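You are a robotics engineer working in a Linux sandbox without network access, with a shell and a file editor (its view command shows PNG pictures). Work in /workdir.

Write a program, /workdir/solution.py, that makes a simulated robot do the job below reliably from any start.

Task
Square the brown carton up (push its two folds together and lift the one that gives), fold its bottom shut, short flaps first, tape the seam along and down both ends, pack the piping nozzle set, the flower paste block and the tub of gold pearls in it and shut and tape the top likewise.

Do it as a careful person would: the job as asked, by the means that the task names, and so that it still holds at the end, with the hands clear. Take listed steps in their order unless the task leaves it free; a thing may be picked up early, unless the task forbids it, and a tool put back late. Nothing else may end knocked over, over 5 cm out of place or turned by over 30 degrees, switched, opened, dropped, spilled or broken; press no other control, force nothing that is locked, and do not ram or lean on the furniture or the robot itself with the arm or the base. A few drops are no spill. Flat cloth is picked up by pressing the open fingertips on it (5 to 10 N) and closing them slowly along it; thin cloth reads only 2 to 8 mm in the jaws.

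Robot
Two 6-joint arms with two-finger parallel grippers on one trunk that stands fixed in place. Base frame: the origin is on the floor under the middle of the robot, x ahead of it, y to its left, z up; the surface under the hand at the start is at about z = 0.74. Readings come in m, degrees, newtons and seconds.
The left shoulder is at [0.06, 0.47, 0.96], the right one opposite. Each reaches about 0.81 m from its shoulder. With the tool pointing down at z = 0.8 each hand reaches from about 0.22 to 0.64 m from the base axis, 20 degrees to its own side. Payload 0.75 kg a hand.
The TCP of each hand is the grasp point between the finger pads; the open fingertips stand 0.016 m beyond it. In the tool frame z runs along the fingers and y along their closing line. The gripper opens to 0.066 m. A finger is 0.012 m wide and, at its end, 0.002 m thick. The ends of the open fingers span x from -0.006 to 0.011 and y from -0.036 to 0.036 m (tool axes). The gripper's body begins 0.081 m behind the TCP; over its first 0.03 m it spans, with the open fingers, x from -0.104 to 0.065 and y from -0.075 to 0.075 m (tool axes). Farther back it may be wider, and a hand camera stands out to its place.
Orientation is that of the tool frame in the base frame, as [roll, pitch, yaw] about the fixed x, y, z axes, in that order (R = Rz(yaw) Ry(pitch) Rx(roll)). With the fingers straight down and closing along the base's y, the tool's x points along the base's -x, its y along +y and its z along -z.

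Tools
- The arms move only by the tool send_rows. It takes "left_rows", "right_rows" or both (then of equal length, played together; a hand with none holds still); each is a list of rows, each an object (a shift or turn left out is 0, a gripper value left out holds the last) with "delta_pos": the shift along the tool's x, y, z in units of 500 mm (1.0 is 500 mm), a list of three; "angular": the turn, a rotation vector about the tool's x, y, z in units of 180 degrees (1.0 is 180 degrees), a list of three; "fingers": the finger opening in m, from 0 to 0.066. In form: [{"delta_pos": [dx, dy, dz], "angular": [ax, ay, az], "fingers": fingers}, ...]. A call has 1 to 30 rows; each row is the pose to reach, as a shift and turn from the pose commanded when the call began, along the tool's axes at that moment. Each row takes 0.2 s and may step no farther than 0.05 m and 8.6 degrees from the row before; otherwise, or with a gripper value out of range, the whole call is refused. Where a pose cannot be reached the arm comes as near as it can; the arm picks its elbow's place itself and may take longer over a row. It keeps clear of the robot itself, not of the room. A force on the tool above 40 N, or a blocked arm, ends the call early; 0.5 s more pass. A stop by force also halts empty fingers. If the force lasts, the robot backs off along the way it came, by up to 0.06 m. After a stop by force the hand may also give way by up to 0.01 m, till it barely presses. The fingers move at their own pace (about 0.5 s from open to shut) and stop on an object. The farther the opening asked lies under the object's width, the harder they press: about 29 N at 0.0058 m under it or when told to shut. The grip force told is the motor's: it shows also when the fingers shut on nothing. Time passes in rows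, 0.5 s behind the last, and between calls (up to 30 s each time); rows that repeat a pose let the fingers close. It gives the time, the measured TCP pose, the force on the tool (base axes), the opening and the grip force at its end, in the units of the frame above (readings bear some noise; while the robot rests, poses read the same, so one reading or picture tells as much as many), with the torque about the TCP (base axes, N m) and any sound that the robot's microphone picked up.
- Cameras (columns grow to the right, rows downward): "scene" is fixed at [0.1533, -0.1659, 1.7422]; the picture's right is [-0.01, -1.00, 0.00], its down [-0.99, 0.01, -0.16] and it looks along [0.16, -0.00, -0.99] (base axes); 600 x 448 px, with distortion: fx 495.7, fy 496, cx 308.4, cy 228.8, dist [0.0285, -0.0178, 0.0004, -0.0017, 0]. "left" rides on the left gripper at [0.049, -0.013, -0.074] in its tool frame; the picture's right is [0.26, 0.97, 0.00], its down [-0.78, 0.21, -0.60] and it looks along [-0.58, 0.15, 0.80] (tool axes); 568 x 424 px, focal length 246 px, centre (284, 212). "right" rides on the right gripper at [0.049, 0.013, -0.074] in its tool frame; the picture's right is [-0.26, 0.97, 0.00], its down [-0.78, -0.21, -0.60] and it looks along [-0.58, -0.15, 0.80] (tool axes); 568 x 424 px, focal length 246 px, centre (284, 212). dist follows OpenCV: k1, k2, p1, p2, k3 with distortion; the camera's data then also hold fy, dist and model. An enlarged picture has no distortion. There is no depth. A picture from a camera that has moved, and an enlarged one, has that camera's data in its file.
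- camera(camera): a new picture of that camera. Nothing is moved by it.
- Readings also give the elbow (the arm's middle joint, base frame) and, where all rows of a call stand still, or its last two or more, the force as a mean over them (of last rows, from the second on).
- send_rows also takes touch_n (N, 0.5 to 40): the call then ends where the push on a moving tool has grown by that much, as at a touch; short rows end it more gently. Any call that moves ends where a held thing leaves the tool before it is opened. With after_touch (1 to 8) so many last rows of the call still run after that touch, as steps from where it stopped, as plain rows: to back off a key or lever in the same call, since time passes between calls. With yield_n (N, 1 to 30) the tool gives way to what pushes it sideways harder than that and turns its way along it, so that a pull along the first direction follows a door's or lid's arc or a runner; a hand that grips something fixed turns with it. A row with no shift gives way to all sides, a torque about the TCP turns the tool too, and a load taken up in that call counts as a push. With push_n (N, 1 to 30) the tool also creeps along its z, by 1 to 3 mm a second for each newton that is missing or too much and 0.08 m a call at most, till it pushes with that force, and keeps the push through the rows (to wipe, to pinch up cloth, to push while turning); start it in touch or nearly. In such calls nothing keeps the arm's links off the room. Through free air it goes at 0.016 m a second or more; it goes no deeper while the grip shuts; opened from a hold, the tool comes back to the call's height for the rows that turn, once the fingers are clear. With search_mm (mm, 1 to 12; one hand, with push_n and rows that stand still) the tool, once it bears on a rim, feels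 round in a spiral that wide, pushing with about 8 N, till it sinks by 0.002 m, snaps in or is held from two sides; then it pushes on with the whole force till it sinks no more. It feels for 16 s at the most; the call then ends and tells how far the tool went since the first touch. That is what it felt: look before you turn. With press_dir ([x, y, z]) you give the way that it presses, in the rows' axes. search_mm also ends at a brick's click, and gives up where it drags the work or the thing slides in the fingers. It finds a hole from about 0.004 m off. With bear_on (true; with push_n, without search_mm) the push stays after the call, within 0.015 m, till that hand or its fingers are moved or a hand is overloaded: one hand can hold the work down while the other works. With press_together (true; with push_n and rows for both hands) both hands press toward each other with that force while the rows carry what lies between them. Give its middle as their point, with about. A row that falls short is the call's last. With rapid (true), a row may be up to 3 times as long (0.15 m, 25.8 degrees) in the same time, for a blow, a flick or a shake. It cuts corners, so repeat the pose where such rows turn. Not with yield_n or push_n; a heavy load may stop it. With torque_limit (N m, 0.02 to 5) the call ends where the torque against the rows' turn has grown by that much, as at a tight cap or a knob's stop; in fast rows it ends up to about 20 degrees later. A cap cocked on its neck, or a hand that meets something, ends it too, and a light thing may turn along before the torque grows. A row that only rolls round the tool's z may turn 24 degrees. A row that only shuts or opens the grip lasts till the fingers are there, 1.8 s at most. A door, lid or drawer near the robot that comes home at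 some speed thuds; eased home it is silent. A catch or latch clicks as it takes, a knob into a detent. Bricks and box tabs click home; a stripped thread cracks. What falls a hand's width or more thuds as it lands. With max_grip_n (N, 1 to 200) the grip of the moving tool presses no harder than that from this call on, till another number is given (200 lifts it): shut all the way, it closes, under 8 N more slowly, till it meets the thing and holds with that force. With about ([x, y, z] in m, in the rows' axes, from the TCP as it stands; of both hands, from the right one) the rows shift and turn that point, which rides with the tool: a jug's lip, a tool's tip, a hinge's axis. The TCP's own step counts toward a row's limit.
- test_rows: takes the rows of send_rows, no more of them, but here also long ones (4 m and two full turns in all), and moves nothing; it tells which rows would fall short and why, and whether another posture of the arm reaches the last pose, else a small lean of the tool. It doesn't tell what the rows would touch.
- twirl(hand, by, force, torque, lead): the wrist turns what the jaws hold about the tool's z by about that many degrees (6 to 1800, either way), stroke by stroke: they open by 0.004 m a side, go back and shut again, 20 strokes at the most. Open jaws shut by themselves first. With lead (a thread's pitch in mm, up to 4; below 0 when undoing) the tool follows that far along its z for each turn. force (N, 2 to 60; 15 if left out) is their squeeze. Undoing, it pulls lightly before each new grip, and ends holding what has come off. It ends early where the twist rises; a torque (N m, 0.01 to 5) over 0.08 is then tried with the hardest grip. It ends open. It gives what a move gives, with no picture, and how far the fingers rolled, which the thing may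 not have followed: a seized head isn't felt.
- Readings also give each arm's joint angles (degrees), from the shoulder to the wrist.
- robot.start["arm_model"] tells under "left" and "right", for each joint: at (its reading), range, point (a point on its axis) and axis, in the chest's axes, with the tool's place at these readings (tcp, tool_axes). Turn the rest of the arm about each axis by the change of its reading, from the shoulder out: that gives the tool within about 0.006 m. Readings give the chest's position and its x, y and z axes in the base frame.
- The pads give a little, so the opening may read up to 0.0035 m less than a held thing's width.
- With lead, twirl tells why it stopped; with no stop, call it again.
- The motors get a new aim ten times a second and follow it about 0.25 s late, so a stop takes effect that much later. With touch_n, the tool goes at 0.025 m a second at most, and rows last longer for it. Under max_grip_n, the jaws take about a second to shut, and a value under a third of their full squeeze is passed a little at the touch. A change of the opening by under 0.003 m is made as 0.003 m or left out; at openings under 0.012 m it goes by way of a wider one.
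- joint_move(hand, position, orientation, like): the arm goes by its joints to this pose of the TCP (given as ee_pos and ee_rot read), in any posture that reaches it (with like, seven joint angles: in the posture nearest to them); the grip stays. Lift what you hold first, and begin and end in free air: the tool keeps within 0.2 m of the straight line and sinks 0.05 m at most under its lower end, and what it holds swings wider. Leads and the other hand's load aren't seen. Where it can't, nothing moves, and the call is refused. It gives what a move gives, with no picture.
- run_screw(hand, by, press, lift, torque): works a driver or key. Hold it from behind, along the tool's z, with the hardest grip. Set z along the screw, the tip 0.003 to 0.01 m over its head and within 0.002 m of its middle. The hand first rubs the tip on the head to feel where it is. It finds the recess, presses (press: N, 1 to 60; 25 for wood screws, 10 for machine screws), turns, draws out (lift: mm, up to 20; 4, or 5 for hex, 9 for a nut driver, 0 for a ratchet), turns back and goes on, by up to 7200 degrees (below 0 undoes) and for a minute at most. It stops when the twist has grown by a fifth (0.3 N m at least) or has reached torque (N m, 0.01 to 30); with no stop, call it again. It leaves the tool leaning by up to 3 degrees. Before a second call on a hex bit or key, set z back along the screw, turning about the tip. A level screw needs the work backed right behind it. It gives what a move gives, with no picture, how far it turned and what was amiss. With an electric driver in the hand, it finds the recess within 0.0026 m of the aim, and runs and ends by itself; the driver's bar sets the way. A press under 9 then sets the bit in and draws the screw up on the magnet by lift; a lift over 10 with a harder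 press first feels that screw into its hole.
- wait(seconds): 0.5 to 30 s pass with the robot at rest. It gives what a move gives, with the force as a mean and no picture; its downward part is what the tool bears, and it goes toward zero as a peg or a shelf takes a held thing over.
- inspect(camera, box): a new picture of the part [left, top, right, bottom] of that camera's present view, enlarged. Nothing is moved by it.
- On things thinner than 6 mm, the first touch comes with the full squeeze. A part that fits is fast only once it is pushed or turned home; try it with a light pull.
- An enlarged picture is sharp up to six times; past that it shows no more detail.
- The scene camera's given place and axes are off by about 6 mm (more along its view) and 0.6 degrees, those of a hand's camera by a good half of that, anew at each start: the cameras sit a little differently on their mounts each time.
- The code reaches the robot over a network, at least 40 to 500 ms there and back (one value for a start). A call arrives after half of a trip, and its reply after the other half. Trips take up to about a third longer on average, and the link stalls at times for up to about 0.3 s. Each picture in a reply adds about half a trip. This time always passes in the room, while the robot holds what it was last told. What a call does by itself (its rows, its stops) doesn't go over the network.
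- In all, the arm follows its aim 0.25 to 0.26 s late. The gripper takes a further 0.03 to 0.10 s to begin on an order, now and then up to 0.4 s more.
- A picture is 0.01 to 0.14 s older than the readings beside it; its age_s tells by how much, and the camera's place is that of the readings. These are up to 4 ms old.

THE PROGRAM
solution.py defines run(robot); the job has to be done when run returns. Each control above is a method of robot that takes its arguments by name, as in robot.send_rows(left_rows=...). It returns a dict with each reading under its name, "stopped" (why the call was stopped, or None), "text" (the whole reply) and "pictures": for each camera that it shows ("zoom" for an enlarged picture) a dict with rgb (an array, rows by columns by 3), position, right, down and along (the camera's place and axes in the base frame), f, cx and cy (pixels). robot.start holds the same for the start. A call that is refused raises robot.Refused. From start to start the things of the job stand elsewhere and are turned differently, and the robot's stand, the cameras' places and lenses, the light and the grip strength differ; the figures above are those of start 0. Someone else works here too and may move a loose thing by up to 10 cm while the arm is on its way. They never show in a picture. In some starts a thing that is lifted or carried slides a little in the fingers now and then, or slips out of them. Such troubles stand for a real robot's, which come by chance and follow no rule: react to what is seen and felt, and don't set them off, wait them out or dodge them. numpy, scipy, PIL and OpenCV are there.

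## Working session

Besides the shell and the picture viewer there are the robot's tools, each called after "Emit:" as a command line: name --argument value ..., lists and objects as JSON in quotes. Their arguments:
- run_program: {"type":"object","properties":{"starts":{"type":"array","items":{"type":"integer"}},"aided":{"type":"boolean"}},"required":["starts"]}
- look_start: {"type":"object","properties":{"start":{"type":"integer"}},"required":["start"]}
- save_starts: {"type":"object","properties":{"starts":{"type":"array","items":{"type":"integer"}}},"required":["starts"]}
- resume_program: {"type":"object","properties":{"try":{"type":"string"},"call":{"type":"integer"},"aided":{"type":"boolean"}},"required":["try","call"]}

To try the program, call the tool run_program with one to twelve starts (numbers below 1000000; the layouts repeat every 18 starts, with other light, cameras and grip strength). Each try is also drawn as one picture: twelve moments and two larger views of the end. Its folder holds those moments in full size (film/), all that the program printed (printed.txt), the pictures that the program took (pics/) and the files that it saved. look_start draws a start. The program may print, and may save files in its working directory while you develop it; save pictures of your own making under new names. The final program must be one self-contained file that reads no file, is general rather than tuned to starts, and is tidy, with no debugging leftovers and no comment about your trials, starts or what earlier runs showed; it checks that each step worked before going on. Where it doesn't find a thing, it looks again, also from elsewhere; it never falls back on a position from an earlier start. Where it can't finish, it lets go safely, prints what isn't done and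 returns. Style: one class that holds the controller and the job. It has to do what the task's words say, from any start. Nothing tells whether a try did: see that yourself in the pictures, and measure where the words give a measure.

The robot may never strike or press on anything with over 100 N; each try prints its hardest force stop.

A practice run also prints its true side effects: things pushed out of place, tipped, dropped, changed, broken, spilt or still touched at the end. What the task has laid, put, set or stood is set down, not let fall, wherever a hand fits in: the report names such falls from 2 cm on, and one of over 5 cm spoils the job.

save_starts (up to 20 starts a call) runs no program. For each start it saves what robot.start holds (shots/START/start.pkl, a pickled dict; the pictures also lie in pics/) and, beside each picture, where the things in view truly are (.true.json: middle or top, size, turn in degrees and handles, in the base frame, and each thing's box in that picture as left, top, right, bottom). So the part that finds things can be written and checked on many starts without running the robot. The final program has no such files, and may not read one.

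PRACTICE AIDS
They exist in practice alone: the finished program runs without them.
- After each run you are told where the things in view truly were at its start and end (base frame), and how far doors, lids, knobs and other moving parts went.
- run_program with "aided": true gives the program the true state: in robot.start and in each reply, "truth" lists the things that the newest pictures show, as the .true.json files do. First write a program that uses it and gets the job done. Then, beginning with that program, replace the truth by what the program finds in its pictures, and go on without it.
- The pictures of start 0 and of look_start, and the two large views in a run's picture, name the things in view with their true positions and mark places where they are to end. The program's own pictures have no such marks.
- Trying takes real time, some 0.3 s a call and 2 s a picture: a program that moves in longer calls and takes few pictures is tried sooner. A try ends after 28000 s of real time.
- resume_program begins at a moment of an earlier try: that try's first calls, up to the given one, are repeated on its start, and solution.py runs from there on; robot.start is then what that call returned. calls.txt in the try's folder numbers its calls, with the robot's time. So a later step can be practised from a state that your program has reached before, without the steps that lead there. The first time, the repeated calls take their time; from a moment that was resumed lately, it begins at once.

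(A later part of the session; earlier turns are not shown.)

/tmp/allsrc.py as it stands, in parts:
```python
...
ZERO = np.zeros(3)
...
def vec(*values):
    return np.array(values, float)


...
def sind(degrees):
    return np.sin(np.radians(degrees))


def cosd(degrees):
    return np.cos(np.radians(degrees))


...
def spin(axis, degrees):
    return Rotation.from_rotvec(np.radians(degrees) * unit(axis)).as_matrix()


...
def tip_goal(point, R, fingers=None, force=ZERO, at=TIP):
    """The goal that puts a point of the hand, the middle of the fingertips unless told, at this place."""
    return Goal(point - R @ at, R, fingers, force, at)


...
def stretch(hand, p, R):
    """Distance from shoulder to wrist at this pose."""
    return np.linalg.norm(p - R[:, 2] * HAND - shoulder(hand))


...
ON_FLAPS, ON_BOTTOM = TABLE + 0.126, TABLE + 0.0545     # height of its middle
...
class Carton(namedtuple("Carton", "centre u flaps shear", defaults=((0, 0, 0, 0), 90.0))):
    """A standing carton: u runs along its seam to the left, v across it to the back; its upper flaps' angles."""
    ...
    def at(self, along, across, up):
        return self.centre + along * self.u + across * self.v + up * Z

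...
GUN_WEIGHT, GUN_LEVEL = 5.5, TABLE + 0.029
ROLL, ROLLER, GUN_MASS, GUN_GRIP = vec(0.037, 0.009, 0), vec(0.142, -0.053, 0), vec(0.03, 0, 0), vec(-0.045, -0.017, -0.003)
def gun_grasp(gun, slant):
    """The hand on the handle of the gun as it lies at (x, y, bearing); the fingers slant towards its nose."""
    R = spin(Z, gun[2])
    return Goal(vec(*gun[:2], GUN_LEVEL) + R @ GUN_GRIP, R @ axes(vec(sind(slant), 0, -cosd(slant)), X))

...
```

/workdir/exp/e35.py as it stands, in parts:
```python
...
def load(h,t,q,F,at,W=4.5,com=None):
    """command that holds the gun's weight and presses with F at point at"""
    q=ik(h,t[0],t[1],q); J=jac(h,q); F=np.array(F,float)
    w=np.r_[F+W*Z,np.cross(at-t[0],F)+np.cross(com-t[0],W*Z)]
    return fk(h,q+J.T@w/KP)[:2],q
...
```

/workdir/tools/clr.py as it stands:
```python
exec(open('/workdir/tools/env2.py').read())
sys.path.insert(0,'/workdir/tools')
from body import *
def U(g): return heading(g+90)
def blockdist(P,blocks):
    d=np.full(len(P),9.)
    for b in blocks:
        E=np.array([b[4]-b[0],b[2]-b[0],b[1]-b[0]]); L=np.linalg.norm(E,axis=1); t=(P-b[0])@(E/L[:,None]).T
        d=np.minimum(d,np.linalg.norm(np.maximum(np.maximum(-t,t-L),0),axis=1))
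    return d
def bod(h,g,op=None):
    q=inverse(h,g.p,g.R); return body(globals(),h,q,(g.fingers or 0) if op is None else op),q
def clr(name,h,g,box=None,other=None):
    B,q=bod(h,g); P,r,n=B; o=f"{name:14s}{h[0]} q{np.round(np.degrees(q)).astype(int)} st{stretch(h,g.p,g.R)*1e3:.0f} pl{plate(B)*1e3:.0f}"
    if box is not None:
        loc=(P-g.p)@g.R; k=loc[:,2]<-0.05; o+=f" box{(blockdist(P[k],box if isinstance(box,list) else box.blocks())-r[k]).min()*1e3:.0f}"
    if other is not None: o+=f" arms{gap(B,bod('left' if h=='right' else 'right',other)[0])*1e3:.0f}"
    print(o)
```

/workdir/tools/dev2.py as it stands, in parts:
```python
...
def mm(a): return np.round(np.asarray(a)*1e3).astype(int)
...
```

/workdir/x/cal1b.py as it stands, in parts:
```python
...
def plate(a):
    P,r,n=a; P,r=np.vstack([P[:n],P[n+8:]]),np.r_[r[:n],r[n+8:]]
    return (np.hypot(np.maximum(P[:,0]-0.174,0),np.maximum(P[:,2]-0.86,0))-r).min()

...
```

View /workdir/out/m.png

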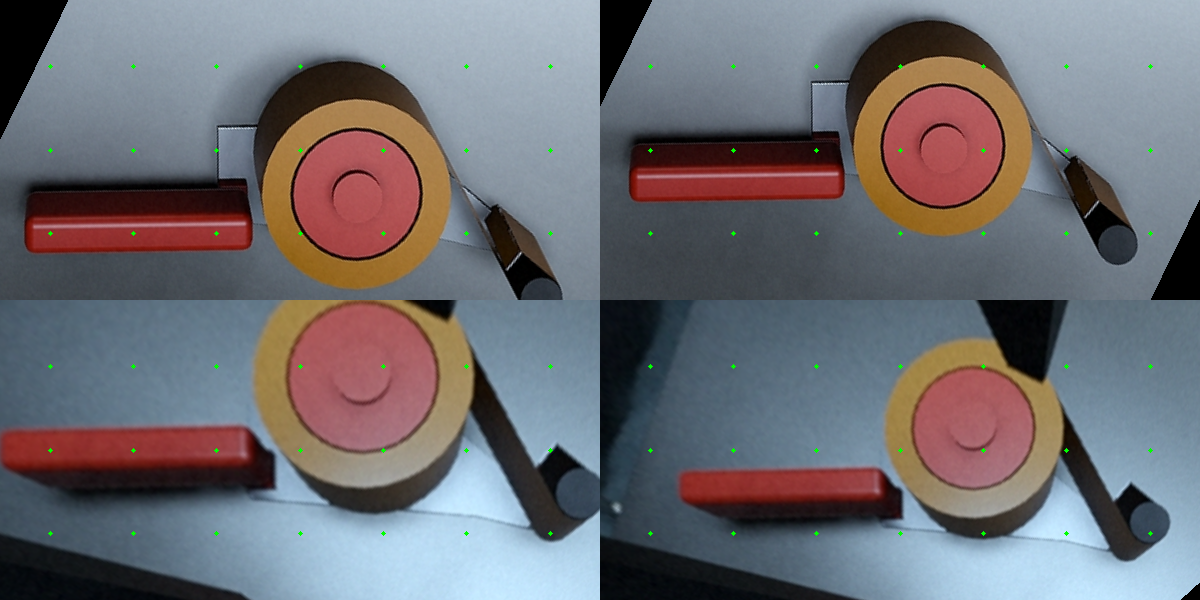

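```bash
cd /workdir && cat > /tmp/t.py <<'E'
exec(open('/workdir/tools/clr.py').read())
gun=vec(.42,-.36,30); hold,R=gun_grasp(gun,35),spin(Z,gun[2]); held=hold.R.T@(vec(*gun[:2],GUN_LEVEL)-hold.p),hold.R.T@R
A=np.radians(np.arange(0,360,15)); GP=np.vstack([np.c_[ROLL[0]+.054*np.cos(A),ROLL[1]+.054*np.sin(A),np.full(24,z)] for z in(-.025,.027)]+[np.c_[ROLLER[0]+.012*np.cos(A),ROLLER[1]+.012*np.sin(A),np.full(24,z)] for z in(-.029,.029)]+[[(x,y,z) for x in np.linspace(-.153,-.025,6) for y in(-.028,-.006) for z in(-.015,.015)]]+[[(x,-.033-x*.1,-.029) for x in np.linspace(-.02,.14,8)]])
def roller(box,along,up,tilt):
    nose,back=box.u*sind(tilt)-Z*cosd(tilt),-box.u*cosd(tilt)-Z*sind(tilt); Rg=np.column_stack([nose,back,np.cross(nose,back)])
    g=tip_goal(box.at(along,0,up),Rg@held[1].T,0.022,ZERO,held[0]+held[1]@ROLLER); return g,box.at(along,0,up)+(GP-ROLLER)@Rg.T
for cz in(ON_BOTTOM,ON_FLAPS):
 for cx,cy in((.325,-.09),(.325,-.13),(.375,-.09)):
  for gam in(30,40,50):
    box=Carton(vec(cx,cy,cz),U(gam),(90,)*4); o=f'{cz:.2f} {cx} {cy} {gam}'
    for a in((-.135,0.005,26),(-.12,.09,26),(.145,.04,-55),(.12,0,-55)):
        g,P=roller(box,*a); B,q=bod('right',g); pl=np.hypot(np.maximum(P[:,0]-.174,0),np.maximum(P[:,2]-.86,0)).min(); AP=np.vstack([P,B[0]])
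        lf=((0.097-(AP[:,2]-0.74)*0.73+AP[:,0]))[AP[:,2]<1.005].max() if a[0]<0 else 0
        o+=f" | st{stretch('right',g.p,g.R)*1e3:.0f} q{np.degrees(q[3]):.0f},{np.degrees(q[4]):.0f} "+(f"lf{lf*1e3:.0f}" if a[0]<0 else f"pl{plate(B)*1e3:.0f}/{pl*1e3:.0f}")
    print(o)
for n in range(18):
    T={t['name']:t for f in glob.glob(f'/workdir/shots/{n}/pics/*.true.json') for t in json.load(open(f))['things']}
    print(n,*[(mm(T[k]['centre'][:2]).tolist(),T[k]['yaw']) if k in T else None for k in('carton leaflet','red tape gun','brown carton')])
E
python3 /tmp/t.py
```

```text
0.79 0.325 -0.09 30 | st294 q99,33 lf517 | st327 q71,32 lf448 | st629 q-71,96 pl59/40 | st603 q-71,93 pl22/24
0.79 0.325 -0.09 40 | st351 q87,40 lf553 | st376 q69,42 lf481 | st575 q-71,86 pl62/28 | st549 q-73,82 pl22/2
0.79 0.325 -0.09 50 | st408 q77,48 lf584 | st427 q66,51 lf510 | st516 q-74,77 pl62/12 | st492 q-77,73 pl22/0
0.79 0.325 -0.13 30 | st292 q92,39 lf517 | st323 q71,39 lf448 | st589 q-70,93 pl62/40 | st563 q-70,88 pl22/24
0.79 0.325 -0.13 40 | st348 q83,46 lf553 | st372 q69,48 lf481 | st536 q-72,84 pl62/28 | st510 q-73,80 pl22/2
0.79 0.325 -0.13 50 | st403 q75,52 lf584 | st422 q66,56 lf510 | st478 q-75,77 pl62/12 | st453 q-78,73 pl22/0
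0.79 0.375 -0.09 30 | st342 q93,33 lf567 | st369 q70,34 lf498 | st626 q-71,91 pl59/76 | st601 q-71,88 pl22/72
0.79 0.375 -0.09 40 | st399 q82,42 lf603 | st420 q67,44 lf531 | st568 q-72,81 pl62/54 | st544 q-74,77 pl22/45
0.79 0.375 -0.09 50 | st456 q73,50 lf634 | st472 q64,54 lf560 | st507 q-77,72 pl62/40 | st484 q-81,68 pl22/24
0.87 0.325 -0.09 30 | st324 q75,34 lf465 | st371 q53,39 lf396 | st642 q-72,98 pl118/62 | st611 q-71,96 pl92/60
0.87 0.325 -0.09 40 | st377 q72,43 lf501 | st415 q57,48 lf429 | st589 q-71,90 pl134/48 | st559 q-71,85 pl94/44
0.87 0.325 -0.09 50 | st430 q68,52 lf532 | st461 q58,57 lf458 | st532 q-72,80 pl134/39 | st503 q-75,76 pl94/32
0.87 0.325 -0.13 30 | st322 q74,41 lf465 | st368 q56,46 lf396 | st603 q-72,98 pl124/62 | st572 q-70,92 pl94/60
0.87 0.325 -0.13 40 | st374 q71,49 lf501 | st411 q59,54 lf429 | st551 q-71,87 pl134/48 | st520 q-72,83 pl94/44
0.87 0.325 -0.13 50 | st426 q67,56 lf532 | st457 q59,62 lf458 | st495 q-73,79 pl134/39 | st464 q-76,76 pl94/32
0.87 0.375 -0.09 30 | st368 q73,35 lf515 | st409 q54,41 lf446 | st639 q-71,94 pl118/106 | st609 q-71,91 pl93/106
0.87 0.375 -0.09 40 | st422 q69,45 lf551 | st455 q56,50 lf479 | st582 q-71,84 pl134/88 | st554 q-73,79 pl94/89
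0.87 0.375 -0.09 50 | st476 q64,54 lf582 | st503 q56,60 lf508 | st523 q-74,74 pl134/75 | st495 q-77,70 pl94/77
0 ([640, -225], -90.0) ([345, -545], 10.0) ([320, -150], -90.0)
1 ([698, -216], -87.0) ([387, -444], 2.0) ([361, -90], -87.0)
2 ([704, -187], -99.0) ([406, -515], 4.0) ([411, -183], -121.0)
3 None ([427, -450], 13.0) ([396, -130], -75.0)
4 ([682, -145], -96.0) ([415, -482], -2.0) ([361, -96], -90.0)
5 ([640, -125], -90.0) None ([320, -50], -90.0)
6 ([758, -135], -79.0) ([456, -496], 16.0) None
7 ([795, -191], -79.0) ([502, -554], 14.0) None
8 ([579, -124], -92.0) ([335, -440], 1.0) ([318, -72], -119.0)
9 ([701, -301], -89.0) ([393, -547], 13.0) ([395, -206], -121.0)
10 ([708, -68], -92.0) ([389, -362], 20.0) ([352, -18], -100.0)
11 ([640, -175], -90.0) ([345, -495], 10.0) ([320, -100], -90.0)
12 ([630, -135], -91.0) ([349, -373], 22.0) ([346, -27], -103.0)
13 ([726, -250], -85.0) ([429, -577], 14.0) None
14 ([704, -239], -101.0) ([374, -508], 23.0) ([357, -128], -79.0)
15 ([738, -47], -94.0) ([421, -368], 25.0) ([429, 9], -82.0)
16 None None None
17 ([640, -175], -90.0) ([345, -495], 10.0) ([320, -100], -90.0)
```

```bash
cd /workdir && ls -la src tools x && wc -l src/*.py
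```

```text
src:
total 88
drwxr-xr-x  2 agent agent  4096 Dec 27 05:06 .
drwxr-xr-x 11 agent agent  4096 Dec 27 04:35 ..
-rw-r--r--  1 agent agent  6908 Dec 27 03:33 a_geom.py
-rw-r--r--  1 agent agent  4858 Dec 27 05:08 b_things.py
-rw-r--r--  1 agent agent 10926 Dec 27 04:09 b_vision.py
-rw-r--r--  1 agent agent  2544 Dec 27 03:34 b_w_calib.py
-rw-r--r--  1 agent agent 11237 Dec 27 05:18 c_ctrl.py
-rw-r--r--  1 agent agent  2866 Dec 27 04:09 d_survey.py
-rw-r--r--  1 agent agent  3953 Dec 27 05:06 e_items.py
-rw-r--r--  1 agent agent  6431 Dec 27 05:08 f_square.py
-rw-r--r--  1 agent agent  6284 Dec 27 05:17 g_flaps.py
-rw-r--r--  1 agent agent  5734 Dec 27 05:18 h_tape.py
-rw-r--r--  1 agent agent  3212 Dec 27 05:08 i_turn.py

tools:
total 112
drwxr-xr-x  2 agent agent 4096 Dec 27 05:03 .
drwxr-xr-x 11 agent agent 4096 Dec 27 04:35 ..
-rw-r--r--  1 agent agent 1769 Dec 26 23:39 base0.py
-rw-r--r--  1 agent agent 1293 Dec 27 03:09 body.py
-rw-r--r--  1 agent agent 2491 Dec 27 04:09 boxchk.py
-rw-r--r--  1 agent agent 1710 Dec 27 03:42 calchk.py
-rw-r--r--  1 agent agent  974 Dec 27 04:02 clr.py
-rw-r--r--  1 agent agent 6077 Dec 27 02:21 dev.py
-rw-r--r--  1 agent agent 8205 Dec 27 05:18 dev2.py
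-rw-r--r--  1 agent agent 2454 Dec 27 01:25 dry.py
-rw-r--r--  1 agent agent 4957 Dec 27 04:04 dry2.py
-rw-r--r--  1 agent agent  429 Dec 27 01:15 env.py
-rw-r--r--  1 agent agent 1975 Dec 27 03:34 env2.py
-rw-r--r--  1 agent agent 1602 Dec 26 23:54 kin.py
-rwxr-xr-x  1 agent agent  264 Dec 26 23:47 last.sh
-rw-r--r--  1 agent agent  622 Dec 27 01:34 lg.py
-rw-r--r--  1 agent agent  850 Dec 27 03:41 lg2.py
-rw-r--r--  1 agent agent  348 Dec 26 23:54 mk.py
-rw-r--r--  1 agent agent  710 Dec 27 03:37 mk2.py
-rw-r--r--  1 agent agent  494 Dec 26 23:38 mont.py
-rw-r--r--  1 agent agent 1318 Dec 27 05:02 packopt.py
-rw-r--r--  1 agent agent 1205 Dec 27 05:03 packopt2.py
-rw-r--r--  1 agent agent  395 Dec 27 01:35 st.py
-rw-r--r--  1 agent agent 1582 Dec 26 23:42 vis.py

x:
total 52
drwxr-xr-x  2 agent agent 4096 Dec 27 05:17 .
drwxr-xr-x 11 agent agent 4096 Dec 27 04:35 ..
-rw-r--r--  1 agent agent 1900 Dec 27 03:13 cal1.py
-rw-r--r--  1 agent agent 3183 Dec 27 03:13 cal1b.py
-rw-r--r--  1 agent agent 2711 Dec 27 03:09 f1.py
-rw-r--r--  1 agent agent 1488 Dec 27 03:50 g1.py
-rw-r--r--  1 agent agent  192 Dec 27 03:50 g2.py
-rw-r--r--  1 agent agent  901 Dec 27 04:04 g3.py
-rw-r--r--  1 agent agent  745 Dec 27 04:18 g4.py
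-rw-r--r--  1 agent agent 1047 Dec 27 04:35 g5.py
-rw-r--r--  1 agent agent  634 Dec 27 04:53 g6.py
-rw-r--r--  1 agent agent  781 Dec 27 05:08 g7.py
-rw-r--r--  1 agent agent  731 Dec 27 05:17 g8.py
  192 src/a_geom.py
   92 src/b_things.py
  219 src/b_vision.py
   45 src/b_w_calib.py
  221 src/c_ctrl.py
   51 src/d_survey.py
   72 src/e_items.py
  105 src/f_square.py
  106 src/g_flaps.py
  106 src/h_tape.py
   50 src/i_turn.py
 1259 total
```

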